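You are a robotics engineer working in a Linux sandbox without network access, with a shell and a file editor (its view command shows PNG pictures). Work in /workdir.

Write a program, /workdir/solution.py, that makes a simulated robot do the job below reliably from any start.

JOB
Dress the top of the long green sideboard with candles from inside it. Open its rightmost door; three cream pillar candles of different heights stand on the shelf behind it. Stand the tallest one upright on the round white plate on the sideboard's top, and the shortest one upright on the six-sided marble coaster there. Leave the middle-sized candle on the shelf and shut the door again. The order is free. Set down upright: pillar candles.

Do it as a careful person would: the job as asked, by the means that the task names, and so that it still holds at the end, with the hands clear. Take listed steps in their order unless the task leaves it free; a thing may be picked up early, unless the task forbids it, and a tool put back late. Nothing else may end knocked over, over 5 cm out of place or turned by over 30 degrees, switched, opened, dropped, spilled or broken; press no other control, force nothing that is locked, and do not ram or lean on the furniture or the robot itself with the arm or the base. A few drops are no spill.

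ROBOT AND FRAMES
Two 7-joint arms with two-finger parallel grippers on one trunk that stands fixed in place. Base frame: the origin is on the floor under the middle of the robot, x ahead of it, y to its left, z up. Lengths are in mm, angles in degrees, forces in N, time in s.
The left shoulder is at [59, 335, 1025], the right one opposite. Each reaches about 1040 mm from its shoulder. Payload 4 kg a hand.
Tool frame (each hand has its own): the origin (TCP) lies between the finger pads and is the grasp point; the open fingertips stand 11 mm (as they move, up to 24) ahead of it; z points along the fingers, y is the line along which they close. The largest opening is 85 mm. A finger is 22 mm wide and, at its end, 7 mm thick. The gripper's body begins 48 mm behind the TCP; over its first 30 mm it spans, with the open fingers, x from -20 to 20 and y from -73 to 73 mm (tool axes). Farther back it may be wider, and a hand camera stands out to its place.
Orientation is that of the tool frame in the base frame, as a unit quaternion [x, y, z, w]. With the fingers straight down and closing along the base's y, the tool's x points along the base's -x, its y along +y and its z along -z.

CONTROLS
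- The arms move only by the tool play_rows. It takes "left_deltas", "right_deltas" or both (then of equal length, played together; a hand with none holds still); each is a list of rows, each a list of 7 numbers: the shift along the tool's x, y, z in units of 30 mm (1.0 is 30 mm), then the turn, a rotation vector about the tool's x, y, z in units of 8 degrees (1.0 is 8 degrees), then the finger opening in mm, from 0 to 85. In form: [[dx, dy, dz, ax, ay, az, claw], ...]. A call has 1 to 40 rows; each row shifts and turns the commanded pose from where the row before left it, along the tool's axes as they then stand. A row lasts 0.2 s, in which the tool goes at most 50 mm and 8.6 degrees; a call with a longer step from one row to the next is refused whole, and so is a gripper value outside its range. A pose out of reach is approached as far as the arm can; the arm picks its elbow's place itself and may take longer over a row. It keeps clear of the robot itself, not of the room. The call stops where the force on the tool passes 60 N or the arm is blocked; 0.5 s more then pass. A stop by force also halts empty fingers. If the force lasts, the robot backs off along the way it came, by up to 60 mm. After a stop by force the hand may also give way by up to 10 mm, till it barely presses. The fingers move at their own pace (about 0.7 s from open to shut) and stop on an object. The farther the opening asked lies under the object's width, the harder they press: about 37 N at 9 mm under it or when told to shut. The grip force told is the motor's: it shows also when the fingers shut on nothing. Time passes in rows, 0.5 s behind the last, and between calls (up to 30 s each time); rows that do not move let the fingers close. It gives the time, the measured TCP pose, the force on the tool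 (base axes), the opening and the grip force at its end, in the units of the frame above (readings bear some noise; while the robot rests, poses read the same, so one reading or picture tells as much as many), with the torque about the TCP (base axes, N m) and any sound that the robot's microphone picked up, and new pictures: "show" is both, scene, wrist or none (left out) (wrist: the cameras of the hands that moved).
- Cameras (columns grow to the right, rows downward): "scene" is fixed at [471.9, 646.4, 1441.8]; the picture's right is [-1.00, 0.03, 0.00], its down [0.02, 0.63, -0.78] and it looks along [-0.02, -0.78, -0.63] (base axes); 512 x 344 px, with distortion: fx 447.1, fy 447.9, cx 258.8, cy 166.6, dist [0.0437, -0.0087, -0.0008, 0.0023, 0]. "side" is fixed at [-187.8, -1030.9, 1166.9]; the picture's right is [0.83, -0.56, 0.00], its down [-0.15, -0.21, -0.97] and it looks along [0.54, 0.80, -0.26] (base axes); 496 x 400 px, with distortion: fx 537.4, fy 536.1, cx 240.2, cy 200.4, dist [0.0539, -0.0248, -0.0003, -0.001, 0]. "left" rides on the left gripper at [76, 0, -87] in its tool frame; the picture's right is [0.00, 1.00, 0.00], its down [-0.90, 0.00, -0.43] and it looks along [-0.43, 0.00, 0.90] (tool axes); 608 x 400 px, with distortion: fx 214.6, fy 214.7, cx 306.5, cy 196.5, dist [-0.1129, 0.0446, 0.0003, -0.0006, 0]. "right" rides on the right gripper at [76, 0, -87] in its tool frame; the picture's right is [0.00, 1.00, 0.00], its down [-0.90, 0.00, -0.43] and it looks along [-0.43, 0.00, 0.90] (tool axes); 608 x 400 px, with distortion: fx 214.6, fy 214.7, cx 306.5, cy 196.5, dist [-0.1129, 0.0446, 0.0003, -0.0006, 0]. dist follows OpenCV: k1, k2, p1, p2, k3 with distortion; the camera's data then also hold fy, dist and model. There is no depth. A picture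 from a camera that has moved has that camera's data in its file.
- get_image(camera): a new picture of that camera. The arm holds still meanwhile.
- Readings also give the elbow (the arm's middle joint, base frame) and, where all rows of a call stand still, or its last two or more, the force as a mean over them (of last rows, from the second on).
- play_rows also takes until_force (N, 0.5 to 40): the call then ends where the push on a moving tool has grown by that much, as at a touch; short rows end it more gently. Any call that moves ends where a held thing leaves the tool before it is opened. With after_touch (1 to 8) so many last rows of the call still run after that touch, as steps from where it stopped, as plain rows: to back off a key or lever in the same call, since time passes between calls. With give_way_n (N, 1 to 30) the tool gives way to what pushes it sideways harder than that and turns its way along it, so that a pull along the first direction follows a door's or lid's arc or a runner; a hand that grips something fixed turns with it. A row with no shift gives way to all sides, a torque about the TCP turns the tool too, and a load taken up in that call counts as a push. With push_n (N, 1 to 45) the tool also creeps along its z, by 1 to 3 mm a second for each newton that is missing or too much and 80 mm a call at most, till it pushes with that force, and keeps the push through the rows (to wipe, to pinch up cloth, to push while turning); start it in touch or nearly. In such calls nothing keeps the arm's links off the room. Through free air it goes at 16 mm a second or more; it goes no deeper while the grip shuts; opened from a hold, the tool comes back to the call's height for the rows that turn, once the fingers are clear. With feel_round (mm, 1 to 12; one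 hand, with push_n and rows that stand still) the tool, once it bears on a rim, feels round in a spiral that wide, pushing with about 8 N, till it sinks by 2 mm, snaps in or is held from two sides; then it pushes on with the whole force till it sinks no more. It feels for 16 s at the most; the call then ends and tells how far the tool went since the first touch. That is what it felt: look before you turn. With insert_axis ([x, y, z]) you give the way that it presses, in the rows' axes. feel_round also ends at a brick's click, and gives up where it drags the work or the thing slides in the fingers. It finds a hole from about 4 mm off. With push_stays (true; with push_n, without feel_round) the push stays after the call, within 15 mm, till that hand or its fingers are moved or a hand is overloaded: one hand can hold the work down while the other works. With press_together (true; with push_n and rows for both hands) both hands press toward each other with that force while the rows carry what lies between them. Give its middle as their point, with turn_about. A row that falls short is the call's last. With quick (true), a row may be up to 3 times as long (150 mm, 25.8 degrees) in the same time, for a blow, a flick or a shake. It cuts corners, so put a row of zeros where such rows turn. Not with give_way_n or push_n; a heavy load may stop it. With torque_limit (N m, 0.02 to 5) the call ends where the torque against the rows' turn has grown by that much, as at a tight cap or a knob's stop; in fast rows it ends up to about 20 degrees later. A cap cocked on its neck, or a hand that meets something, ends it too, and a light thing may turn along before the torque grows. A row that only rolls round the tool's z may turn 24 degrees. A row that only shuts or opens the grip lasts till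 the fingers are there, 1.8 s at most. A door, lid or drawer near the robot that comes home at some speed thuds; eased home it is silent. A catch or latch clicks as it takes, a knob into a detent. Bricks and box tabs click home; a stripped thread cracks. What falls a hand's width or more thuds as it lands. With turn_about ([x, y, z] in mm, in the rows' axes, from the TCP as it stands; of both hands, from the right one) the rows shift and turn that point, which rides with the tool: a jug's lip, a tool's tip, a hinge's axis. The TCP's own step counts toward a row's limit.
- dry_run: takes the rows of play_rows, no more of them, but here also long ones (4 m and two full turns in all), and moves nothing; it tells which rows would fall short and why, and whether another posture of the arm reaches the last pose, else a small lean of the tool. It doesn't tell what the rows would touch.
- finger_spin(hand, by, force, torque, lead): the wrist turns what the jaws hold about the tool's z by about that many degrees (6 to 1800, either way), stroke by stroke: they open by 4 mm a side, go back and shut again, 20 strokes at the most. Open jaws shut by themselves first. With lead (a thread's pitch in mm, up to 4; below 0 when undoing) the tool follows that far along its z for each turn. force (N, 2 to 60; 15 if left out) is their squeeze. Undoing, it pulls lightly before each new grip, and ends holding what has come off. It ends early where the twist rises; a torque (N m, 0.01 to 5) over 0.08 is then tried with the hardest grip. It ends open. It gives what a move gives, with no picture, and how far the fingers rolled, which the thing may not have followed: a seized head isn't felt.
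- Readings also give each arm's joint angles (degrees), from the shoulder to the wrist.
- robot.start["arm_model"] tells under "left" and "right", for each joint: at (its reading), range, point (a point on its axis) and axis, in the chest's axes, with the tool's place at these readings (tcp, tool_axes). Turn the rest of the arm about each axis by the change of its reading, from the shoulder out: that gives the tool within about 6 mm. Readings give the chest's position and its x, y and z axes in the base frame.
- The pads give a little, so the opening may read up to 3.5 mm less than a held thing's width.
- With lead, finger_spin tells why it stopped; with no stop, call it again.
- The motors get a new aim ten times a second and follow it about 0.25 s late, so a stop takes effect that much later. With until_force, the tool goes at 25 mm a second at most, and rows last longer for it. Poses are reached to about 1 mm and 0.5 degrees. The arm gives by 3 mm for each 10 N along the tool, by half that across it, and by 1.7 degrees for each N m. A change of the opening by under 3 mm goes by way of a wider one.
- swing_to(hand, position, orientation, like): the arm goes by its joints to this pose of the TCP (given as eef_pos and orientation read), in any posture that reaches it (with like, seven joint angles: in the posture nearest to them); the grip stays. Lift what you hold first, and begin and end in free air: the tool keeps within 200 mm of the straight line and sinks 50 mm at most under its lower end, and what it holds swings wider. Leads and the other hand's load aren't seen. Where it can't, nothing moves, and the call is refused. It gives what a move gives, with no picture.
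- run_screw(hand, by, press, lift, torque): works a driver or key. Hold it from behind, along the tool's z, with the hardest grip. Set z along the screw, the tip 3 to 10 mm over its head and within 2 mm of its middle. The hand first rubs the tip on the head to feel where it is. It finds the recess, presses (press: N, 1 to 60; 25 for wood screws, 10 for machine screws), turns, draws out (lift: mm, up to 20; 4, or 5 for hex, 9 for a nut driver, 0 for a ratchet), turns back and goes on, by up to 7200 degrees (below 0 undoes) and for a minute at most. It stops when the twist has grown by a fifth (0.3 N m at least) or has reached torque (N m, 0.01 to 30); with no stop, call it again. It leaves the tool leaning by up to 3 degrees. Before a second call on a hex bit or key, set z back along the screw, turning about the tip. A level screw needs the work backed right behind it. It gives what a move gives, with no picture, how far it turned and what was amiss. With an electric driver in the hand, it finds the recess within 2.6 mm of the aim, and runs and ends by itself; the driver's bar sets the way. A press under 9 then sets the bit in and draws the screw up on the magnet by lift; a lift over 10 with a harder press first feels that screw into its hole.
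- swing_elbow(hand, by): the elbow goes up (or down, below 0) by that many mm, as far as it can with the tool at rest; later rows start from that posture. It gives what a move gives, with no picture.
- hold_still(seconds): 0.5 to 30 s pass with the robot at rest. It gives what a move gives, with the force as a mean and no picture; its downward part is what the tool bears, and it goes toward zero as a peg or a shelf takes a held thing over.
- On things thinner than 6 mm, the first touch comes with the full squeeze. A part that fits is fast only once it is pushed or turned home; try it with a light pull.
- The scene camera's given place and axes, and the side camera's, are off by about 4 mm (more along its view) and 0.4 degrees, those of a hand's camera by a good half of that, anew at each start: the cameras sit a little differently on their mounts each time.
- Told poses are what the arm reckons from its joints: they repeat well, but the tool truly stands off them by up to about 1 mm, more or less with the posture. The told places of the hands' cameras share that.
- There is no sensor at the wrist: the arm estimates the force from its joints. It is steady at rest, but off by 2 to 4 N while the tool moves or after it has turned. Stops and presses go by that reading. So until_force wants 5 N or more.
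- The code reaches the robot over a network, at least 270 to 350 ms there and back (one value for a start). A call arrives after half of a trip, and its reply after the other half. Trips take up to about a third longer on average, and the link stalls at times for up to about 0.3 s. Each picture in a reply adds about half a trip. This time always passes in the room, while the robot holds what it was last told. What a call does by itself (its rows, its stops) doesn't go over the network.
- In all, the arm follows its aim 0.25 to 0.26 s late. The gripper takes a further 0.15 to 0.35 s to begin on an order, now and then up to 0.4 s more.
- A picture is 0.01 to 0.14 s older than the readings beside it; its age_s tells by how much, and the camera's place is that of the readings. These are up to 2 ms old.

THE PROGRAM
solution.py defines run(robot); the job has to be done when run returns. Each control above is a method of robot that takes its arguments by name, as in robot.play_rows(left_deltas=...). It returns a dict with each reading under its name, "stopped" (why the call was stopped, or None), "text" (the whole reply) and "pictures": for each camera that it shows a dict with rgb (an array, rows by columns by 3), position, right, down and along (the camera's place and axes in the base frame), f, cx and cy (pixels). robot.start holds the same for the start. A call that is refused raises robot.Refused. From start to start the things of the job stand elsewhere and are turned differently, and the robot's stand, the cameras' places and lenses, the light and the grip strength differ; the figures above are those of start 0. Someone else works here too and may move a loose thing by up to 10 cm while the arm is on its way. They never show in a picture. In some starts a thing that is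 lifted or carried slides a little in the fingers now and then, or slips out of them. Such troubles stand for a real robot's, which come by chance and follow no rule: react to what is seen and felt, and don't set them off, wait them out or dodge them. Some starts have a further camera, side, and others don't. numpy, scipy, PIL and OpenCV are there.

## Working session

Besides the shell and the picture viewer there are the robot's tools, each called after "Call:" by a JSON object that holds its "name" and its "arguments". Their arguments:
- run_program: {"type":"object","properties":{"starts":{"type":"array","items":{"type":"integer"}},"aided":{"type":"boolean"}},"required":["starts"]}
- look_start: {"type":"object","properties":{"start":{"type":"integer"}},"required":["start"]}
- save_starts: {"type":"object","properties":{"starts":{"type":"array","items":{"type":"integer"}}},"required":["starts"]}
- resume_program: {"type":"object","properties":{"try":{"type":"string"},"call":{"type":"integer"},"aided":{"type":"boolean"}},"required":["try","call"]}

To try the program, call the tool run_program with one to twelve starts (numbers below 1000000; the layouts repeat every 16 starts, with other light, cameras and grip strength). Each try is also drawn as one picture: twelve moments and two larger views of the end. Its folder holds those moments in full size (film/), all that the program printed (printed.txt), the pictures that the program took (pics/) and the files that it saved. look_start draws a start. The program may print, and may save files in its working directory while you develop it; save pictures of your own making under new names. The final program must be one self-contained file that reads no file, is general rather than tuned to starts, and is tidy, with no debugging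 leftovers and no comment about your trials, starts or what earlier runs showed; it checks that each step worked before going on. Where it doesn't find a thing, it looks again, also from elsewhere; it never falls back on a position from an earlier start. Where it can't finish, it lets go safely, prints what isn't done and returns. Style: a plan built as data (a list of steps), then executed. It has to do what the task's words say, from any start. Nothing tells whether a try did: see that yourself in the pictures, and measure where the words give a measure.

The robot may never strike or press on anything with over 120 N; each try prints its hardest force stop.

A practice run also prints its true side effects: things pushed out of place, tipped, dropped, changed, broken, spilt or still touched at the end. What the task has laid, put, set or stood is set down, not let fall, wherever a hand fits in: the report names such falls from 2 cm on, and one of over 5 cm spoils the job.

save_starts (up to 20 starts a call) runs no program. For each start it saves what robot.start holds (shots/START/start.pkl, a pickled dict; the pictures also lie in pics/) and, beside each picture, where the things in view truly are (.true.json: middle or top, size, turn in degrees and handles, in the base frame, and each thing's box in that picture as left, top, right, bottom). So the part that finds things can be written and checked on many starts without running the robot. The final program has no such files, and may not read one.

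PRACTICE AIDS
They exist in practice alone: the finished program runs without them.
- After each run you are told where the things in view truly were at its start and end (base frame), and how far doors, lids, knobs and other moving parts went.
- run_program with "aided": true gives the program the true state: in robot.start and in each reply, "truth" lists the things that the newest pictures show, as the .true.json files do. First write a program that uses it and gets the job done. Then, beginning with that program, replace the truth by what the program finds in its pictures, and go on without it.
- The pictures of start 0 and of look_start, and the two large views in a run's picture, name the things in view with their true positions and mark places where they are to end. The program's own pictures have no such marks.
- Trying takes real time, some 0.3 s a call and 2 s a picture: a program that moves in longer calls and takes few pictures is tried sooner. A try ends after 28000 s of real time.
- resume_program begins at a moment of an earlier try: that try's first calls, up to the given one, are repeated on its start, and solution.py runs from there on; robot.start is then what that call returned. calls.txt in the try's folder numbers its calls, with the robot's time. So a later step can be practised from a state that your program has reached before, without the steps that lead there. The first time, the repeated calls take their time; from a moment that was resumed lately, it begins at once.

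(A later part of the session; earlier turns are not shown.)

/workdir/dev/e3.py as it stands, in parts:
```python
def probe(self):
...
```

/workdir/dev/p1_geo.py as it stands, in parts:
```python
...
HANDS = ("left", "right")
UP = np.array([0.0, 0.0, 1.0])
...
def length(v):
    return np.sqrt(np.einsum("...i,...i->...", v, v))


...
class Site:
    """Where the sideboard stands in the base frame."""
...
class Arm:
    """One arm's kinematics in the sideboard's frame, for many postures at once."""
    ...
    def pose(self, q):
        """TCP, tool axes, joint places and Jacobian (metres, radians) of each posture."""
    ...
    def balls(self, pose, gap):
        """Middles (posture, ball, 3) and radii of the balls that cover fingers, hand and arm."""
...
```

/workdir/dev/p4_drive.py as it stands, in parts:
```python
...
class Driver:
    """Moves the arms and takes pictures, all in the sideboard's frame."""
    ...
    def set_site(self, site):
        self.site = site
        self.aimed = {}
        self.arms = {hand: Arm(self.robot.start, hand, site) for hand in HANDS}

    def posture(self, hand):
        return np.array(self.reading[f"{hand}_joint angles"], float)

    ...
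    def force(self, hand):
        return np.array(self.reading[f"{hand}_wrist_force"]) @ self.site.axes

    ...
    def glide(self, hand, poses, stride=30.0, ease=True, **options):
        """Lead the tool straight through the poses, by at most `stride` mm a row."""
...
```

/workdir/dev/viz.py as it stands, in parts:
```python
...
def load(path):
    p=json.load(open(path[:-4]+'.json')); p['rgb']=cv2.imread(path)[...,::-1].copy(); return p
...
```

```bash
cd /workdir/dev && cat p5_job.py
```

```text
# ---------------------------------------------------------------- the job

CANDLES = ("tallest", "middle", "shortest")
DOOR_OUTLOOK = Outlook(vectors(0.0, TAB_V + np.array([-250, 0, 200]), DOOR_TOP_Z), (260, 380), (45, 75), (-40, 40))
TOP_OUTLOOK = Outlook(vectors(150.0, np.array([20, 260, 500]), TOP_Z), (330, 480), (50, 80), (-70, 70))
SHELF_OUTLOOK = Outlook(vectors(190.0, np.array([70, 280, 470]), SHELF_Z + 60), (300, 430), (16, 32), (-25, 25))


def stand_outlook(stand, at):
    sights = vectors(*at, stand.rim_z) + stand.radius * direction(np.arange(0, 360, 60))
    return Outlook(sights, (260, 560), (28, 65), (-110, 110))


class Job(Driver):
    """The steps of the job, and what is known about the room so far."""

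    def __init__(self, robot):
        super().__init__(robot)
        self.door = 0.0
        self.candles = {}
        self.stands = {}

    def room(self, without=None, idle=None, slack=0.0):
        """The room as now known, less one candle and with an idle arm in it."""
        posts = [candle.post(slack) for name, candle in self.candles.items() if name != without]
        posts += [(*at, STANDS[name].radius, TOP_Z, STANDS[name].rim_z) for name, at in self.stands.items()]
        return Room(self.site, self.door, tuple(posts), self.volume(idle, 10) if idle else None)

    def room_for(self, hand, keep_out):
        room = self.room(idle=other_hand(hand))
        return replace(room, balls=np.vstack([room.balls, *keep_out]))

    # Getting an arm somewhere.

    def travel(self, hand, posture):
        """Swing an empty hand to a posture by a clear path; tell whether it got there."""
        for _ in range(3):
            room = self.room(idle=other_hand(hand))
            path = find_swing(self.arms[hand], self.posture(hand), posture, room, OPEN_GAP, self.rng)
            if path is None:
                return False
            if self.swing(hand, path):
                return True
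        return False

    def take_post(self, hands, outlook, shunned=(), keep_out=(), blockers=None):
        """Bring the camera of one of the hands to an outlook; tell which hand, or None."""
        batches = []
        for hand in hands:
            room = self.room_for(hand, keep_out)
            batches.append(view_routes(self.arms[hand], self.posture(hand), room, outlook,
                                       room.balls if blockers is None else blockers, shunned, self.rng))
        for route in best_first(batches)[:6]:
            self.set_gap(route["hand"], OPEN_GAP)
            if self.travel(route["hand"], route["start"]):
                return route["hand"]
        return None

    def search(self, what, find, outlook, first=(), hands=HANDS):
        """What `find` makes of the first picture that shows the thing, taken here and then elsewhere."""
        shunned = []
        for camera in (*first, None, None, None, None):
            camera = camera or self.take_post(hands, outlook, shunned)
            if camera:
                view = self.look(camera)
                found = find(view)
                if found is not None:
                    return found
                shunned.append(view.eye)
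        raise Failure(f"could not find {what}")

    def make_way(self, hand, keep_out):
        """Take an arm out of the room that the other one is about to use."""
        arm, now, room = self.arms[hand], self.posture(hand), self.room_for(hand, [keep_out])
        if arm.margin(now[None], replace(room, posts=(), door=None))[0] >= 10:
            return True
        spread = np.array([45, 25, 25, 25, 25, 25, 10]) * self.rng.uniform(0.3, 1.3, (1500, 1))
        q = np.vstack([now + self.rng.normal(0, spread), arm.home + self.rng.normal(0, spread)])
        tcp = self.site.to_base(arm.pose(q)[0])
        q = q[(arm.margin(q, room) > 40) & (tcp[:, 2] > 850) & (tcp[:, 0] > 100)]
        return any(self.travel(hand, goal) for goal in q[np.argsort(joint_travel(q, now))[:5]])

    def start_route(self, routes, watched=None):
        """Clear the way for the first route that can be begun, go to its start and return it."""
        for route in routes[:8]:
            hand, idle = route["hand"], other_hand(route["hand"])
            arm = self.arms[hand]
            path = find_swing(arm, self.posture(hand), route["start"], self.room(), OPEN_GAP, self.rng)
            if path is None:
                continue
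            path = [self.posture(hand), *path]
            passed = [np.linspace(a, b, int(joint_travel(a, b) / 10) + 2) for a, b in zip(path, path[1:])]
            keep_out = arm.volume(np.vstack([route["postures"], *passed]), grow=25)
            if (watched and self.watch(idle, watched, route, keep_out)) or self.make_way(idle, keep_out):
                self.set_gap(hand, route["gap"])
                if self.travel(hand, route["start"]):
                    return route
        return None

    def watch(self, hand, name, route, keep_out):
        """Post a hand where it sees a stand while the other hand's candle hovers over it."""
        worker = self.arms[route["hand"]]
        hover = worker.approach(route["q"][None], *grip_pose(route, route["over"]), 4)
        load = [(*(route["over"][:3] + z * UP), CANDLE_RADIUS) for z in (20, 60, 100)]
        outlook = stand_outlook(STANDS[name], self.stands[name])
        return self.take_post([hand], outlook, (), [keep_out], np.vstack([worker.volume(hover), *load]))

    def rest(self):
        """Take both arms back to where they began, or at least up and away from the furniture."""
        for hand in (*HANDS, *HANDS):
            if joint_travel(self.posture(hand), self.arms[hand].home) > 10 and hand not in self.loads:
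                self.set_gap(hand, OPEN_GAP)
                self.travel(hand, self.arms[hand].home)

    # The sideboard and its door.

    def find_sideboard(self):
        pictures = self.robot.start["pictures"]
        site = find_site([self.view(picture, camera) for camera, picture in pictures.items()])
        for turn in (30, -60):
            if site is None:
                for hand in HANDS:
                    tcp, axes = self.pose(hand)
                    self.move(hand, [(tcp + (-30, 0, 30), about_z(turn) @ axes)])
                site = find_site([self.look(camera) for camera in pictures])
        if site is None:
            raise Failure("could not find the sideboard")
        self.set_site(site)
        self.set_site(self.search("the rightmost door", fit_site, DOOR_OUTLOOK))

    def door_plans(self, angles):
        """The routes to the first of these door angles that can be reached with room to spare."""
        found = []
        for angle in angles:
            routes = best_first(door_routes(self.arms[hand], self.posture(hand), self.room(), self.door, angle,
                                            self.rng) for hand in HANDS)
            found += [{**route, "angle": angle} for route in routes[:6]]
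            if routes and routes[0]["margin"] >= 9:
                break
        return sorted(found, key=lambda route: -route["worth"] - 0.3 * route["angle"])

    def see_door(self, hand):
        sights = vectors(0.0, TAB_V + np.array([-150, 0, 30]), DOOR_TOP_Z) @ about_z(self.door).T
        return self.search("the door's tab", lambda view: find_door(view, self.door),
                           Outlook(sights, (220, 360), (55, 85), (-60, 120)), [hand])

    def lead_door(self, angles):
        """Take the tab, lead the door round its hinge and let go; tell how far it stands from its goal."""
        route = self.start_route(self.door_plans(angles))
        if route is None:
            raise Failure("neither arm has a clear way to the door's tab")
        hand, grip = route["hand"], (route["pitch"], route["roll"])
        planned, self.door = self.door, self.see_door(hand)
        if abs(self.door - planned) > 3 or joint_travel(self.posture(hand), route["start"]) > 40:
            return np.inf
        try:
            self.move(hand, [tab_pose(self.door, *grip, 25)], 20)
            stopped = self.glide(hand, [tab_pose(self.door, *grip)], 4, until_force=12)
            if not stopped and abs(self.set_gap(hand, 0.0) - TAB_WIDTH) < 5:
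                self.follow_arc(hand, grip, route["angle"])
        finally:
            self.set_gap(hand, TAB_GAP)
            tcp, axes = self.pose(hand)
            self.move(hand, [(tcp - 75 * axes[:, 2], axes)], 15)
        self.door = self.see_door(hand)
        return abs(self.door - route["angle"])

    def follow_arc(self, hand, grip, goal):
        """Lead the held tab in short arcs, giving way between them to any pull along the door."""
        slack, last = 0.0, max(goal, 1.5)

        def held(angle):
            tcp, axes = tab_pose(angle, *grip)
            return tcp + slack * direction(angle + 90), axes

        while self.door != last:
            sense = np.sign(last - self.door)
            end = last if abs(last - self.door) < 14 else self.door + 11 * sense
            angles = [self.door]
            while angles[-1] != end:
                pace = min(1.8, 0.25 + 0.25 * abs(angles[-1]), 0.5 + 0.5 * abs(angles[-1] - self.door),
                           0.5 + 0.5 * abs(end - angles[-1]))
                angles.append(end if abs(end - angles[-1]) < pace else angles[-1] + pace * sense)
            stopped = self.glide(hand, [held(angle) for angle in angles[1:]], 30, ease=False)
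            tcp, shut = self.pose(hand)[0], tab_pose(0.0, *grip)[0]
            reached = np.degrees(np.arctan2(-tcp[0], tcp[1]) - np.arctan2(-shut[0], shut[1]))
            if stopped or abs(reached - end) > 1.5 or abs(self.gap(hand) - TAB_WIDTH) > 6:
                self.door = max(reached, 0.0)
                return
            self.door = end
            slack += 0.1 * self.force(hand) @ direction(end + 90)
        if goal < last:
            self.glide(hand, [held(goal - 0.8)], 1.5, ease=False, until_force=10)
            self.door = goal

    def open_door(self):
        for _ in range(4):
            if self.lead_door(np.arange(widest_door(self.room()), max(self.door - 1, 49), -4)) < 6:
                return
        raise Failure("the door did not open")

    def shut_door(self):
        for _ in range(4):
            if self.lead_door([0.0]) < 0.8:
                return
        raise Failure("the door did not shut")

    # The candles and their stands.

    def find_stands(self):
        def find(view):
            for name, stand in STANDS.items():
                at = find_stand(view, stand, self.room().posts if name in self.stands else ())
                if at is not None:
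                    found[name] = at
            return found if len(found) == len(STANDS) else None

        found = {}
        self.stands = self.search("the plate and the coaster", find, TOP_OUTLOOK)

    def see_stand(self, name, first, hands=HANDS):
        """Look anew where a stand is, and give the spot on it for a candle's foot."""
        stand, standing = STANDS[name], [candle for candle in self.candles.values() if not candle.inside]
        self.stands[name] = self.search(f"the {name}", lambda view: find_stand(view, stand, standing),
                                        stand_outlook(stand, self.stands[name]), first, hands)
        return np.r_[self.stands[name], stand.bed_z]

    def find_candles(self, first=()):
        """Find the candles that stand on the shelf, and tell them apart by their heights."""
        names = [name for name in CANDLES if name not in self.candles or self.candles[name].inside]

        def find(view):
            found = sorted(find_shelf_candles(view), key=lambda candle: -candle.height)
            if len(found) == len(names) and np.all(np.diff([candle.height for candle in found]) < -10):
                return dict(zip(names, found))
            return None

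        self.candles.update(self.search("the candles on the shelf", find, SHELF_OUTLOOK, first))

    def is_placed(self, name, stand, first=()):
        """Look whether a candle stands upright in the middle of a stand."""
        candle = self.candles[name]
        if candle.inside:
            return False
        outlook = Outlook(candle.foot + np.outer((0, 0.5, 1), UP) * candle.height, (230, 420), (25, 55), (-70, 70))
        self.candles[name] = self.search(f"the {name} candle on the top", lambda view: fit_candle(view, candle),
                                         outlook, first)
        return length(self.candles[name].foot - self.see_stand(stand, first)) < STANDS[stand].leeway

    def start_errand(self, name, stand):
        """Go to the start of the best route for a candle.

        A route straight to the stand is better than one that first brings the candle to a roomier
        spot on the shelf, and either is better than one that may brush a neighbour.
        """
        candle = self.candles[name]
        goals = [(np.r_[self.stands[stand], STANDS[stand].bed_z][None], stand)]
        if candle.inside:
            goals.append((free_spots(self.room(name), SHELF_Z, candle.foot), None))
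        for slack, gap, least in ((0.0, OPEN_GAP, 4.0), (7.0, HELD_GAP + 9, LEAST)):
            for spots, target in goals:
                routes = best_first(fetch_routes(self.arms[hand], self.posture(hand), self.room(name, slack=slack),
                                                 candle, spots, gap, self.rng) for hand in HANDS if len(spots))
                route = self.start_route([route for route in routes if route["margin"] >= least], target)
                if route is not None:
                    return Errand(self, route, name, target)
        raise Failure(f"neither arm has a clear way for the {name} candle")

    def fetch(self, name, stand):
        """Stand a candle on a stand, starting afresh whenever something changes on the way."""
        trouble = "it does not stand in the middle"
        for _ in range(7):
            errand = self.start_errand(name, stand)
            cameras = (errand.hand, other_hand(errand.hand))
            try:
                errand.run()
            except Failure as failure:
                trouble = failure
                errand.turn_back()
            if self.candles[name].inside:
                self.find_candles(cameras[:1])
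            elif self.is_placed(name, stand, cameras):
                return
        raise Failure(trouble)


class Errand:
    """One hand's trip with one candle, to a stand or, with no stand, to a roomier spot on the shelf."""

    def __init__(self, job, route, name, stand):
        self.job, self.route, self.name, self.stand = job, route, name, stand
        self.hand = route["hand"]
        self.height = job.candles[name].height
        self.grip = {key: route[key] for key in ("rise", "ahead", "pitch", "roll")}
        self.place = route["entry"]
        self.trail = [job.pose(self.hand)]
        self.taken_at = None

    def run(self):
        self.close_in()
        self.lift()
        for leg in ("drawn", "outside", "raised") if self.stand else ("drawn", "before", "over"):
            if leg in self.route:
                self.go(self.route[leg], 25)
        place = self.hover() if self.stand else self.route["down"]
        self.set_down(place)
        tcp, axes = self.job.pose(self.hand)
        self.trail = [(tcp + drawn_back(place, 110, LIFT)[:3] - place[:3], axes)]
        self.job.move(self.hand, self.trail, 15)

    def go(self, place, stride):
        pose = grip_pose(self.grip, place)
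        self.job.move(self.hand, [pose], stride)
        self.place = place
        self.trail.append(pose)

    def holds(self):
        return self.job.asked_gap[self.hand] < HELD_GAP and abs(self.job.gap(self.hand) - HELD_GAP) < 6

    def close_in(self):
        """Bring the open fingers round the candle in short steps, with a look before each."""
        job, route, planned = self.job, self.route, self.job.candles[self.name]
        count = int(length(route["entry"] - route["stand off"]) / 60) + 2
        places = [*np.linspace(route["entry"], route["stand off"], count)[1:],
                  *(drawn_back(route["grip"], back) for back in (85, 50, 0) if back < route["reach"])]
        for place in places:
            seen = fit_candle(job.look(self.hand), job.candles[self.name])
            if seen is None or length(seen.foot - planned.foot) > 12:
                raise Failure(f"the {self.name} candle is not where it was")
            job.candles[self.name], self.height = seen, seen.height
            self.go(place + np.r_[seen.foot - planned.foot, 0.0], 15)

    def lift(self):
        """Grip the candle and lift it; where it slides in the fingers, grip it anew."""
        job, place, planned = self.job, self.place, self.grip
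        self.taken_at = len(self.trail), place
        for tries_left in (2, 1, 0):
            job.set_gap(self.hand, CANDLE_SQUEEZE)
            if not self.holds():
                raise Failure(f"the fingers closed on no candle")
            self.go(drawn_back(place, 0, LIFT), 8)
            self.check_grip()
            if not tries_left or self.grip["rise"] - planned["rise"] < 0.5 * LIFT:
                return
            self.set_down(place)
            self.grip = planned
            self.go(place, 8)

    def check_grip(self):
        """See how the candle now sits between the fingers."""
        job = self.job
        if not self.holds():
            raise Failure(f"the {self.name} candle slipped from the fingers")
        self.grip = fit_grip(job.look(self.hand), job.pose(self.hand), self.grip, self.height) or self.grip
        centres = vectors(self.grip["ahead"], 0.0, np.linspace(15, self.height - 15, 5) - self.grip["rise"])
        job.loads[self.hand] = centres @ tool_axes(0.0, self.grip["pitch"], self.grip["roll"])

    def hover(self):
        """Bring the candle upright over the stand as that now lies, and give the place to set it down."""
        job, idle = self.job, other_hand(self.hand)
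        arm, route = job.arms[self.hand], None
        for _ in range(5):
            self.check_grip()
            spot = job.see_stand(self.stand, [idle], [idle])
            if route is not None:
                place = np.r_[spot, route["last"]]
                over = drawn_back(place, 0, CARRY_Z - spot[2])
                (tcp, axes), (now, now_axes) = grip_pose(self.grip, over), job.pose(self.hand)
                if length(tcp - now) < 20 and np.degrees(length(turn_between(now_axes, axes))) < 6:
                    self.go(drawn_back(over, 0, -15), 10)
                    return place
            routes = placing_routes(arm, job.posture(self.hand), job.room(self.name), self.grip, self.place,
                                    self.height, spot[None])
            route = next(routes.ranked(), None)
            if route is None or not job.make_way(idle, arm.volume(route["postures"], grow=20)):
                raise Failure(f"the {self.hand} arm has no clear way to the {self.stand}")
            for leg in ("before", "over") if route["lead_in"] else ("over",):
                self.go(route[leg], 20)
        raise Failure(f"the {self.stand} does not stay in one place")

    def set_down(self, place):
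        """Lower the candle till something bears it, and only then open the fingers."""
        job = self.job
        expected = grip_pose(self.grip, place)[0][2]
        for _ in range(4):
            tcp, axes = job.aim(self.hand)
            touched = job.glide(self.hand, [(vectors(*tcp[:2], expected - 14), axes)], 2.5, ease=False, until_force=8)
            reached = job.pose(self.hand)[0][2]
            if not touched or not self.holds() or reached < expected + 3 or tcp[2] - reached < 2:
                break
        if not touched:
            raise Failure(f"nothing bears the {self.name} candle")
        job.set_gap(self.hand, self.route["gap"] if place is self.taken_at[1] else OPEN_GAP)
        job.loads.pop(self.hand, None)
        job.candles[self.name] = Candle(*place[:3], self.height)

    def turn_back(self):
        """Go back along the trail; a candle that is still held is first put where it was taken."""
        job = self.job
        if self.holds():
            count, place = self.taken_at
            for pose in self.trail[:count - 1:-1]:
                job.move(self.hand, [pose], 15)
            del self.trail[count:]
            self.set_down(place)
        job.loads.pop(self.hand, None)
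        job.set_gap(self.hand, self.route["gap"])
        for pose in self.trail[::-1]:
            job.move(self.hand, [pose], 20)


# ---------------------------------------------------------------- the plan

@dataclass(frozen=True)
class Step:
    """A step of the plan. Later steps need a vital one; one that may wait is tried again after the next."""
    words: str
    action: object
    arguments: tuple = ()
    vital: bool = False
    may_wait: bool = False


PLAN = [
    Step("find the sideboard", Job.find_sideboard, vital=True),
    Step("find the plate and the coaster", Job.find_stands, vital=True),
    Step("open the rightmost door", Job.open_door, vital=True),
    Step("find the three candles", Job.find_candles, vital=True),
    Step("stand the tallest candle on the plate", Job.fetch, ("tallest", "plate"), may_wait=True),
    Step("stand the shortest candle on the coaster", Job.fetch, ("shortest", "coaster")),
    Step("shut the door", Job.shut_door),
    Step("take the hands clear", Job.rest),
]


def run(robot):
    job, steps = Job(robot), list(PLAN)
    while steps:
        step = steps.pop(0)
        try:
            step.action(job, *step.arguments)
        except Failure as failure:
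            if step.may_wait:
                steps.insert(1, replace(step, may_wait=False))
                continue
            print(f"Not done: {step.words} ({failure}).")
            if step.vital or job.loads:
                break
    for step in steps:
        print(f"Not done: {step.words}.")
```

```bash
cd /workdir && ls; ls runs | tail -15; ls runs/009_start11 | head -50; tail -5 runs/009_start11/log.txt | cut -c1-220; cat runs/009_start11/printed.txt | tail -5; tail -3 runs/009_start11/calls.txt | cut -c1-200; echo; tail -5 runs/009_start12/log.txt | cut -c1-220; free -m; cat /sys/fs/cgroup/memory.max 2>/dev/null; cat /sys/fs/cgroup/memory.events 2>/dev/null
```

```text
dev
pics
runs
shots
solution.py
start0
008_start14
008_start15
008_start9
009_start0
009_start1
009_start10
009_start11
009_start12
009_start18
009_start19
009_start20
009_start23
009_start5
009_start6
009_start8
calls.txt
film
film.png
log.txt
look01.pkl
look02.pkl
look03.pkl
look04.pkl
look05.pkl
look06.pkl
look07.pkl
look08.pkl
look09.pkl
look10.pkl
look11.pkl
look12.pkl
look13.pkl
look14.pkl
look15.pkl
look16.pkl
look17.pkl
pics
printed.txt
solution.py
52 t=118.8 set_down<fetch r [193.4 75.3 847.3] e=14.0 F [2 0 -1] gap 69.2 q [19 77 -16 55 7 -26 10] stopped in row 22 (right hand): the force on the tool changed by as much as was asked; the commanded pose now lies on th
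53 t=120.2 set_gap<set_down<fetch r [192.3 75.7 847.1]  F [-1 1 1] gap 84.8 q [19 77 -16 55 7 -26 10]  
54 t=123.4 fetch r [85.9 103.7 861.2] e=0.4 F [0 0 2] gap 84.8 q [15 66 -15 86 6 -45 11]  
55 look 16 right search<is_placed<fetch MOVED tall pillar candle [192 76 893]->[193 76 836] tilt0
56 look 17 right search<see_stand<is_placed
54 123.4 s play_rows
55 123.7 s get_image
56 124.2 s get_image

87 t=191.6 set_down<fetch r [48.2 348.3 806.0] e=14.3 F [0 1 0] gap 68.7 q [34 66 -36 105 -33 -67 38] stopped in row 21 (right hand): the force on the tool changed by as much as was asked; the commanded pose now lies on 
88 t=193.2 set_gap<set_down<fetch r [48.2 348.3 806.1]  F [0 1 -0] gap 85.3 q [34 66 -36 105 -33 -67 38]  
89 t=196.4 fetch r [-59.2 376.4 820.1] e=1.2 F [0 0 -1] gap 85.3 q [39 64 -38 124 -36 -84 28]  
90 look 29 right search<is_placed<fetch MOVED short pillar candle [51 348 860]->[52 348 805] tilt0
91 look 30 right search<see_stand<is_placed
               total        used        free      shared  buff/cache   available
Mem:            3984         344        3637          13         222        3640
Swap:              0           0           0
```

```bash
cd /workdir && grep -n "hover\|FAIL\|ROUTE" runs/009_start6/log.txt | tail -24 | cut -c1-260; ls runs/009_start6 runs/009_start6/film; grep -h "END" runs/009_*/log.txt
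```

```text
8:ROUTE right margin=16 cost=3 gap=62 pitch=66 roll=0 seed=5 worth=13 angle=90 end [-48 75 -71 67 48 92 122] cpu 2
32:ROUTE left margin=22 cost=3 gap=85 heading=-30 pitch=14 roll=0 under=60 ahead=0 rise=80 tier=1 seed=8 reach=125 aside=0 veer=0 back=40 bearing=0 shift=-60 swerve=0 facing=-3 spot=0 last=-30 lead_in=0 worth=19 end [27 66 -33 105 124 94 -153] cpu 5
51:49 look 13 left check_grip<hover<fetch tall -tcp[1 -1 -10] tilt0 z824
52:50 look 14 right search<see_stand<hover tall -tcp[1 -1 -10] tilt0 z824
53:51 t=124.2 hover<fetch l [87.7 195.2 902.1] e=3.4 F [-0 1 -3] gap 69.6 q [20 62 -28 94 128 78 -143]  
54:52 look 15 left check_grip<hover<fetch tall -tcp[1 -1 -9] tilt0 z823
55:53 look 16 right search<see_stand<hover tall -tcp[1 -1 -9] tilt0 z823
56:54 t=127.3 hover<fetch l [87.3 194.5 886.8] e=2.7 F [0 0 -2] gap 69.6 q [21 63 -28 94 128 79 -144]  
66:ROUTE right margin=14 cost=5 gap=85 heading=10 pitch=22 roll=0 under=42 ahead=0 rise=33 tier=1 seed=8 reach=125 aside=0 veer=0 back=40 bearing=0 shift=-60 swerve=-25 facing=-2 spot=0 last=-15 lead_in=0 worth=9 end [55 72 -9 66 -51 -39 41] cpu 10
83:80 look 25 right check_grip<hover<fetch short-tcp[2 -1 4] tilt0 z824
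84:81 look 26 left search<see_stand<hover short-tcp[2 -1 4] tilt0 z825
85:82 t=198.8 hover<fetch r [271.9 422.4 857.6] e=1.7 F [-0 1 -3] gap 69.6 q [51 83 -20 29 -79 -29 89]  
86:83 look 27 right check_grip<hover<fetch short-tcp[2 -0 3] tilt0 z823
87:84 look 28 left search<see_stand<hover short-tcp[2 -0 3] tilt0 z823
88:85 t=201.3 hover<fetch r [269.1 422.6 831.4] e=13.1 F [-0 1 -4] gap 69.6 q [51 85 -19 29 -77 -28 86]  
89:FAILURE the right hand ended 13 mm from its goal (out of reach)
91:FAILURE the right hand ended 41 mm from its goal (stopped in row 6 (right hand): the arm was blocked; the commanded pose is now the measured one)
runs/009_start6:
calls.txt
film
film.png
log.txt
look01.pkl
look02.pkl
look03.pkl
look04.pkl
look05.pkl
look06.pkl
look07.pkl
look08.pkl
look09.pkl
look10.pkl
look11.pkl
look12.pkl
look13.pkl
look14.pkl
look15.pkl
look16.pkl
look17.pkl
look18.pkl
look19.pkl
look20.pkl
look21.pkl
look22.pkl
look23.pkl
look24.pkl
look25.pkl
look26.pkl
look27.pkl
look28.pkl
pics
printed.txt
solution.py

runs/009_start6/film:
00_0s.png
01_19s.png
02_31s.png
03_47s.png
04_62s.png
05_82s.png
06_94s.png
07_112s.png
08_127s.png
09_156s.png
10_175s.png
11_204s.png
END cpu 18
END cpu 11
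END cpu 19
END cpu 11
END cpu 14
END cpu 25
END cpu 20
END cpu 16
END cpu 11
END cpu 19
```

View /workdir/runs/009_start6/film.png

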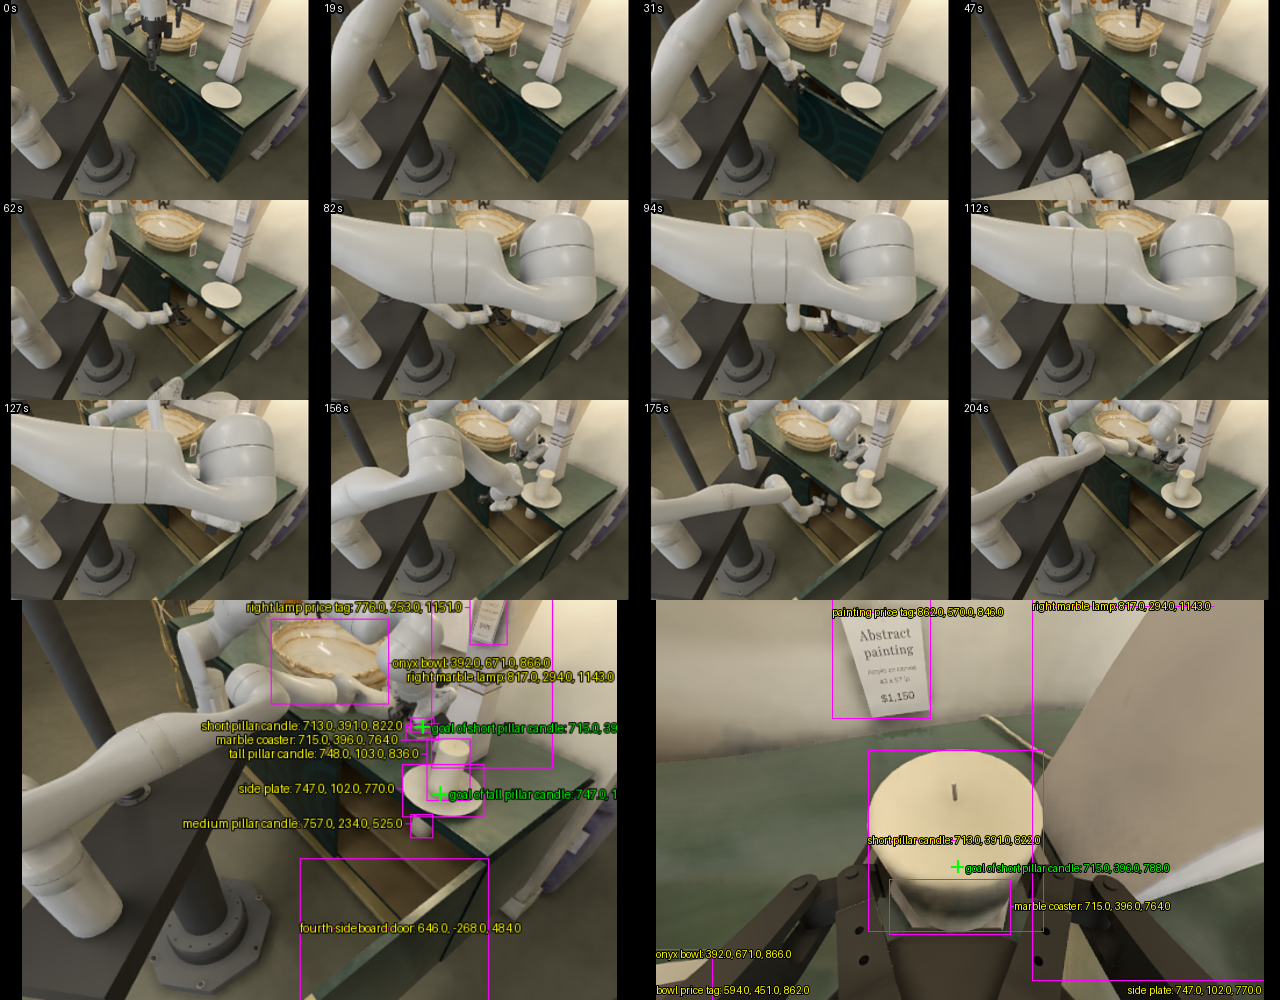

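```bash
cd /workdir && sed -n 66,95p runs/009_start6/log.txt | cut -c1-250; python3 - <<'E'
import pickle
s=pickle.load(open('shots/6/start.pkl','rb'))
print(s['arm_model']['right']['range'])
E
```

```text
ROUTE right margin=14 cost=5 gap=85 heading=10 pitch=22 roll=0 under=42 ahead=0 rise=33 tier=1 seed=8 reach=125 aside=0 veer=0 back=40 bearing=0 shift=-60 swerve=-25 facing=-2 spot=0 last=-15 lead_in=0 worth=9 end [55 72 -9 66 -51 -39 41] cpu 10
64 look 19 right close_in<fetch
65 t=165.9 close_in<fetch r [-10.7 414.2 515.3] e=0.7 F [-0 -0 -1] gap 85.2 q [38 101 -7 79 15 -67 7]  
66 look 20 right close_in<fetch
67 t=168.9 close_in<fetch r [40.8 415.0 508.1] e=1.0 F [1 0 -1] gap 85.2 q [39 103 -7 68 16 -57 5]  
68 look 21 right close_in<fetch
69 t=171.8 close_in<fetch r [80.1 421.5 507.9] e=0.9 F [-1 -0 -0] gap 85.2 q [40 104 -8 59 16 -50 3]  
70 look 22 right close_in<fetch short-tcp[85 15 4] tilt0 z475
71 t=174.8 close_in<fetch r [115.2 427.9 508.1] e=0.4 F [0 0 -2] gap 85.2 q [42 106 -8 49 17 -42 1]  
72 look 23 right close_in<fetch short-tcp[50 8 4] tilt0 z475
73 t=177.8 close_in<fetch r [163.8 436.1 508.3] e=1.0 F [-1 -1 -2] gap 85.2 q [44 112 -9 30 21 -30 -5]  
74 t=179.3 set_gap<lift<fetch r [163.7 436.4 508.6] e=1.2 F [-2 -0 -1] gap 69.6 q [44 112 -9 30 21 -30 -5]  
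75 t=181.3 lift<fetch r [163.9 436.3 521.0] e=1.3 F [-1 -0 -4] gap 69.6 q [44 109 -9 34 20 -31 -4]  
76 look 24 right check_grip<lift<fetch short-tcp[1 0 4] tilt0 z488
77 t=184.0 fetch r [124.9 429.3 522.7] e=0.5 F [-0 1 -4] gap 69.6 q [42 105 -8 49 17 -41 1]  
78 t=187.3 fetch r [-63.1 369.0 522.1] e=1.2 F [1 1 -4] gap 69.6 q [44 102 -14 87 -15 -81 12]  
79 t=191.7 fetch r [-63.1 368.8 858.3] e=1.3 F [-0 0 -5] gap 69.6 q [39 55 -23 120 -29 -70 21]  
80 look 25 right check_grip<hover<fetch short-tcp[2 -1 4] tilt0 z824
81 look 26 left search<see_stand<hover short-tcp[2 -1 4] tilt0 z825
82 t=198.8 hover<fetch r [271.9 422.4 857.6] e=1.7 F [-0 1 -3] gap 69.6 q [51 83 -20 29 -79 -29 89]  
83 look 27 right check_grip<hover<fetch short-tcp[2 -0 3] tilt0 z823
84 look 28 left search<see_stand<hover short-tcp[2 -0 3] tilt0 z823
85 t=201.3 hover<fetch r [269.1 422.6 831.4] e=13.1 F [-0 1 -4] gap 69.6 q [51 85 -19 29 -77 -28 86]  
FAILURE the right hand ended 13 mm from its goal (out of reach)
86 t=203.9 turn_back<fetch r [265.2 422.5 818.9] e=40.5 F [-1 1 -3] gap 69.6 q [51 85 -21 28 -79 -29 89] stopped in row 6 (right hand): the arm was blocked; the commanded pose is now the measured one stops so far: 1 | stopped in row 6 (right hand): t
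FAILURE the right hand ended 41 mm from its goal (stopped in row 6 (right hand): the arm was blocked; the commanded pose is now the measured one)
END cpu 11
[[-175.0, 175.0], [-126.0, 126.0], [-175.0, 175.0], [2.0, 145.0], [-175.0, 175.0], [-117.0, 117.0], [-175.0, 175.0]]
```

```bash
cd /workdir/dev && cat lk.py && cat > /tmp/a.py <<'E'
import pickle,sys,re,glob
exec(open('/workdir/dev/p1_geo.py').read())
d=pickle.load(open('/workdir/runs/009_start6/look28.pkl','rb'))
r=d['reading']; st=dict(r); st['arm_model']=d['model']; site=Site(*d['site'])
A={h:Arm(st,h,site) for h in HANDS}
q={h:np.array(r[h+'_joint angles']) for h in HANDS}
B={h:A[h].balls(A[h].pose(q[h][None]),70) for h in HANDS}
D=length(B['left'][0][0][:,None]-B['right'][0][0][None])-B['left'][1][:,None]-B['right'][1][None]
i,j=np.unravel_index(D.argmin(),D.shape); print(D.min(),i,j,B['left'][0][0][i],B['right'][0][0][j],len(B['left'][1]))
print(q)
# gravity torque
m=[1.377,1.164,1.164,0.930,0.678,0.678,0.5]
def torque(arm,q,load):
    tcp,axes,J,jac=arm.pose(q[None]); J=J[0]; tcp=tcp[0]
    pts=[J[1]+0.25*(J[3]-J[1]),J[1]+0.75*(J[3]-J[1]),J[3]+0.25*(J[5]-J[3]),J[3]+0.85*(J[5]-J[3]),J[5]+0.2*(tcp-J[5]),J[5]+0.45*(tcp-J[5]),J[5]+0.7*(tcp-J[5]),tcp]
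    ms=[1.164,1.164,.93,.678,.678,.5,1.1,load]
    sp=jac[0][3:,1]
    return sum(np.cross(p-J[1],[0,0,-9.81*k])@sp for p,k in zip(pts,ms))/1000
print(torque(A['right'],q['right'],0.27))
rows=[]
for f in glob.glob('/workdir/runs/00[5-9]_*/log.txt'):
    for l in open(f):
        mm=re.match(r'(\d+) t=\S+ (\S+) (?:dq=\S+ )?([lr]) \[.*?\] (e=\S+)? .*gap (\S+) q \[(.*?)\]',l)
        if mm:
            qq=np.array(mm[6].split(),float); h='left' if mm[3]=='l' else 'right'
            load=0.4 if 66<float(mm[5])<71 else 0
            rows.append((abs(torque(A[h],qq,load)),f[14:26],mm[1],mm[2],mm[4],mm[6]))
rows.sort(reverse=True)
for x in rows[:25]: print('%.1f'%x[0],*x[1:])
E
python3 /tmp/a.py
```

```text
import pickle,cv2,numpy as np,sys
def loadlook(f):
    d=pickle.load(open(f,'rb')); d['pic']['rgb']=cv2.imdecode(d['pic'].pop('png'),1); return d
def tile(ims,cols,out='/tmp/m.png'):
    h=max(i.shape[0] for i in ims); w=max(i.shape[1] for i in ims)
    M=np.zeros((h*((len(ims)+cols-1)//cols),w*cols,3),np.uint8)
    for k,i in enumerate(ims): M[k//cols*h:k//cols*h+i.shape[0],k%cols*w:k%cols*w+i.shape[1]]=i
    cv2.imwrite(out,M[...,::-1])
if __name__=='__main__':
    cols=int(sys.argv[1]); sc=float(sys.argv[2]); ims=[]
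    for f in sys.argv[3:]:
        d=loadlook(f); im=cv2.resize((255*(d['pic']['rgb']/255.)**.7).astype(np.uint8),None,fx=sc,fy=sc,interpolation=cv2.INTER_AREA)
        cv2.putText(im,f.split('runs/')[-1].replace('start','').replace('look','')[:-4]+' '+d['cam'][0],(3,12),0,.4,(255,255,0)); ims.append(im)
    tile(ims,cols); print('ok',len(ims))
82.61426602664869 39 39 [-138.74174284  438.28110535 1237.76596432] [-231.58612198  426.50715335 1058.06110597] 43
{'left': array([ 30.3,  57.4, -13.6,  47.5,  54.5,  97.4,  10.8]), 'right': array([ 50.7,  82.9, -20.5,  28.7, -78.7, -29. ,  89.1])}
35.03597928695294
36.2 009_start6/l 82 hover<fetch e=1.7 51 83 -20 29 -79 -29 89
36.2 009_start6/l 86 turn_back<fetch e=40.5 51 85 -21 28 -79 -29 89
36.2 009_start6/l 85 hover<fetch e=13.1 51 85 -19 29 -77 -28 86
34.2 009_start11/ 52 set_down<fetch e=14.0 19 77 -16 55 7 -26 10
34.0 006_start7/l 89 put<fetch e=6.9 52 74 4 57 -14 -20 7
34.0 009_start11/ 51 hover<fetch e=2.4 19 72 -15 57 5 -23 10
34.0 009_start11/ 48 hover<fetch e=2.8 19 71 -15 57 5 -22 10
33.7 006_start7/l 87 move<put<fetch e=2.2 53 68 5 59 -15 -15 8
33.7 006_start7/l 85 move<put<fetch e=2.2 53 68 5 59 -15 -15 8
33.7 006_start7/l 82 move<put<fetch e=2.3 53 68 5 59 -15 -15 8
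33.2 008_start15/ 44 lift<fetch e=0.5 26 110 -8 25 8 -27 2
33.2 009_start1/l 43 lift<fetch e=1.8 24 109 -18 27 -0 -24 18
33.0 009_start8/l 87 set_down<fetch e=14.2 37 83 51 44 62 -79 -73
33.0 009_start1/l 42 set_gap<lift<fetch e=1.0 25 112 -18 22 1 -22 18
33.0 008_start15/ 43 set_gap<lift<fetch e=0.3 26 113 -8 20 9 -24 1
32.8 009_start8/l 86 hover<fetch e=0.9 38 80 53 46 63 -81 -75
32.8 009_start23/ 43 lift<fetch e=1.2 28 109 7 30 2 -36 -8
32.8 009_start8/l 83 hover<fetch e=0.7 38 78 52 46 65 -81 -76
32.7 009_start23/ 42 set_gap<lift<fetch e=1.0 28 112 7 25 2 -34 -8
32.6 006_start7/l 74 move<take<fetch e=2.8 46 109 1 30 -1 -26 0
32.6 009_start1/l 54 set_down<fetch e=14.1 16 74 -31 64 -16 -26 43
32.6 006_start7/l 40 move<take<fetch e=3.2 22 110 -4 29 22 -34 -11
32.5 006_start7/l 72 set_gap<take<fetch e=2.1 46 112 1 25 -2 -25 1
32.5 009_start8/l 75 set_gap<lift<fetch e=0.6 44 111 36 24 42 -37 -62
32.4 006_start7/l 38 set_gap<take<fetch e=1.6 23 113 -3 24 23 -32 -13
```

```bash
cd /workdir/dev && cat > /tmp/probe.py <<'E'
def torque(arm,q,load):
    tcp,axes,J,jac=arm.pose(q[None]); J=J[0]; tcp=tcp[0]
    pts=[J[1]+0.25*(J[3]-J[1]),J[1]+0.75*(J[3]-J[1]),J[3]+0.25*(J[5]-J[3]),J[3]+0.85*(J[5]-J[3]),J[5]+0.2*(tcp-J[5]),J[5]+0.45*(tcp-J[5]),J[5]+0.7*(tcp-J[5]),tcp]
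    ms=[1.164,1.164,.93,.678,.678,.5,1.1,load]
    sp=jac[0][3:,1]
    return sum(np.cross(p-J[1],[0,0,-9.81*k])@sp for p,k in zip(pts,ms))/1000
def run(robot):
    robot.start.setdefault('arm_model',MODEL)
    d=Driver(robot); d.set_site(Site(*SITE)); d.asked_gap['right']=50.
    t0,ax=d.pose('right')
    for back in (100,70,50,35,20,10,0):
        p=t0+(-back,0,0)
        d.glide('right',[(p,ax)],15); e0=d.pose('right')[0][2]-p[2]
        d.glide('right',[(p-25*UP,ax)],10); e1=d.pose('right')[0][2]-p[2]+25
        d.glide('right',[(p,ax)],10); e2=d.pose('right')[0][2]-p[2]
        print(back,'%.1f %.1f %.1f'%(e0,e1,e2),'T %.1f'%torque(d.arms['right'],d.posture('right'),0.27),np.round(d.force('right')))
        if abs(e2)>8: break
E
python3 - <<'E'
import pickle
d=pickle.load(open('/workdir/runs/009_start6/look28.pkl','rb'))
src=''.join(open('/workdir/dev/'+f).read() for f in ('p1_geo.py','p2_plan.py','p4_drive.py'))
open('/workdir/solution.py','w').write(src+'\nMODEL=%r\nSITE=%r\n'%(d['model'],tuple(float(x) for x in d['site']))+open('/tmp/probe.py').read())
E
grep -n "" /workdir/runs/009_start6/calls.txt | sed -n 80,86p
```

```text
80:80 192.1 s get_image
81:81 192.7 s get_image
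82:82 198.8 s play_rows
83:83 199.1 s get_image
84:84 199.7 s get_image
85:85 201.3 s play_rows
86:86 203.9 s play_rows
```

Call:
{"name": "resume_program", "arguments": {"try": "009_start6", "call": 82, "aided": true}}

```text
start 6: the program ran to its end; ended at 241 s after 18 calls; force stops 0; side effects: pillar is still touched; picture: runs/010_start6/film.png
truly, at the start (base frame, mm): fourth sideboard door middle [650.0, 80.0, 484.0], turned to 0.0 degrees (shut 0.0, open 108.0); side plate middle [747.0, 102.0, 770.0], turned -43.0 degrees; marble coaster middle [715.0, 396.0, 764.0], turned 162.0 degrees; bowl price tag middle [594.0, 451.0, 862.0], turned to -0.0 degrees (shut -2.0, open 150.0); right marble lamp middle [817.0, 294.0, 1143.0], turned -45.0 degrees; right lamp price tag middle [776.0, 253.0, 1151.0], turned to -0.0 degrees (shut -2.0, open 150.0); onyx bowl middle [392.0, 671.0, 866.0], turned -45.0 degrees; painting price tag middle [862.0, 570.0, 846.0], turned to 0.0 degrees (shut -2.0, open 150.0)
truly, at the end (base frame, mm): fourth sideboard door middle [646.0, -268.0, 484.0], turned to 90.1 degrees (shut 0.0, open 108.0); tall pillar candle middle [748.0, 103.0, 836.0], turned -39.0 degrees; side plate middle [747.0, 102.0, 770.0], turned -43.0 degrees; short pillar candle middle [707.0, 385.0, 833.0], turned -168.0 degrees; marble coaster middle [715.0, 396.0, 764.0], turned 162.0 degrees; bowl price tag middle [594.0, 451.0, 862.0], turned to -0.0 degrees (shut -2.0, open 150.0); right marble lamp middle [817.0, 294.0, 1143.0], turned -45.0 degrees; right lamp price tag middle [776.0, 253.0, 1151.0], turned to -0.0 degrees (shut -2.0, open 150.0); painting price tag middle [862.0, 570.0, 846.0], turned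 to 0.0 degrees (shut -2.0, open 150.0); medium pillar candle middle [757.0, 234.0, 525.0], turned -45.0 degrees; onyx bowl middle [392.0, 671.0, 866.0], turned -45.0 degrees
truly, parts that move: fourth sideboard door turns from 0 (shut) to 108 (open) degrees: 0 at the start, 0 to 90.1 on the way, 90.1 at the end; bowl price tag turns from -2 (shut) to 150 (open) degrees: -0 at the start, -0 to -0 on the way, -0 at the end; right lamp price tag turns from -2 (shut) to 150 (open) degrees: -0 at the start, -0 to -0 on the way, -0 at the end; painting price tag turns from -2 (shut) to 150 (open) degrees: 0 at the start, 0 to 0 on the way, 0 at the end; third sideboard door turns from 0 (shut) to 100 (open) degrees: 0 at the start, 0 to 0 on the way, 0 at the end
100 0.2 1.1 0.8 T 31.2 [-1.  1. -3.]
70 0.3 0.7 0.8 T 32.3 [-0.  1. -3.]
50 2.0 1.5 1.8 T 33.1 [-1. -0. -4.]
35 2.1 2.7 1.4 T 33.7 [ 0. -0. -4.]
20 2.2 1.6 1.8 T 34.3 [-0.  0. -4.]
10 1.3 2.8 -25.7 T 34.6 [-0. -0. -4.]
```

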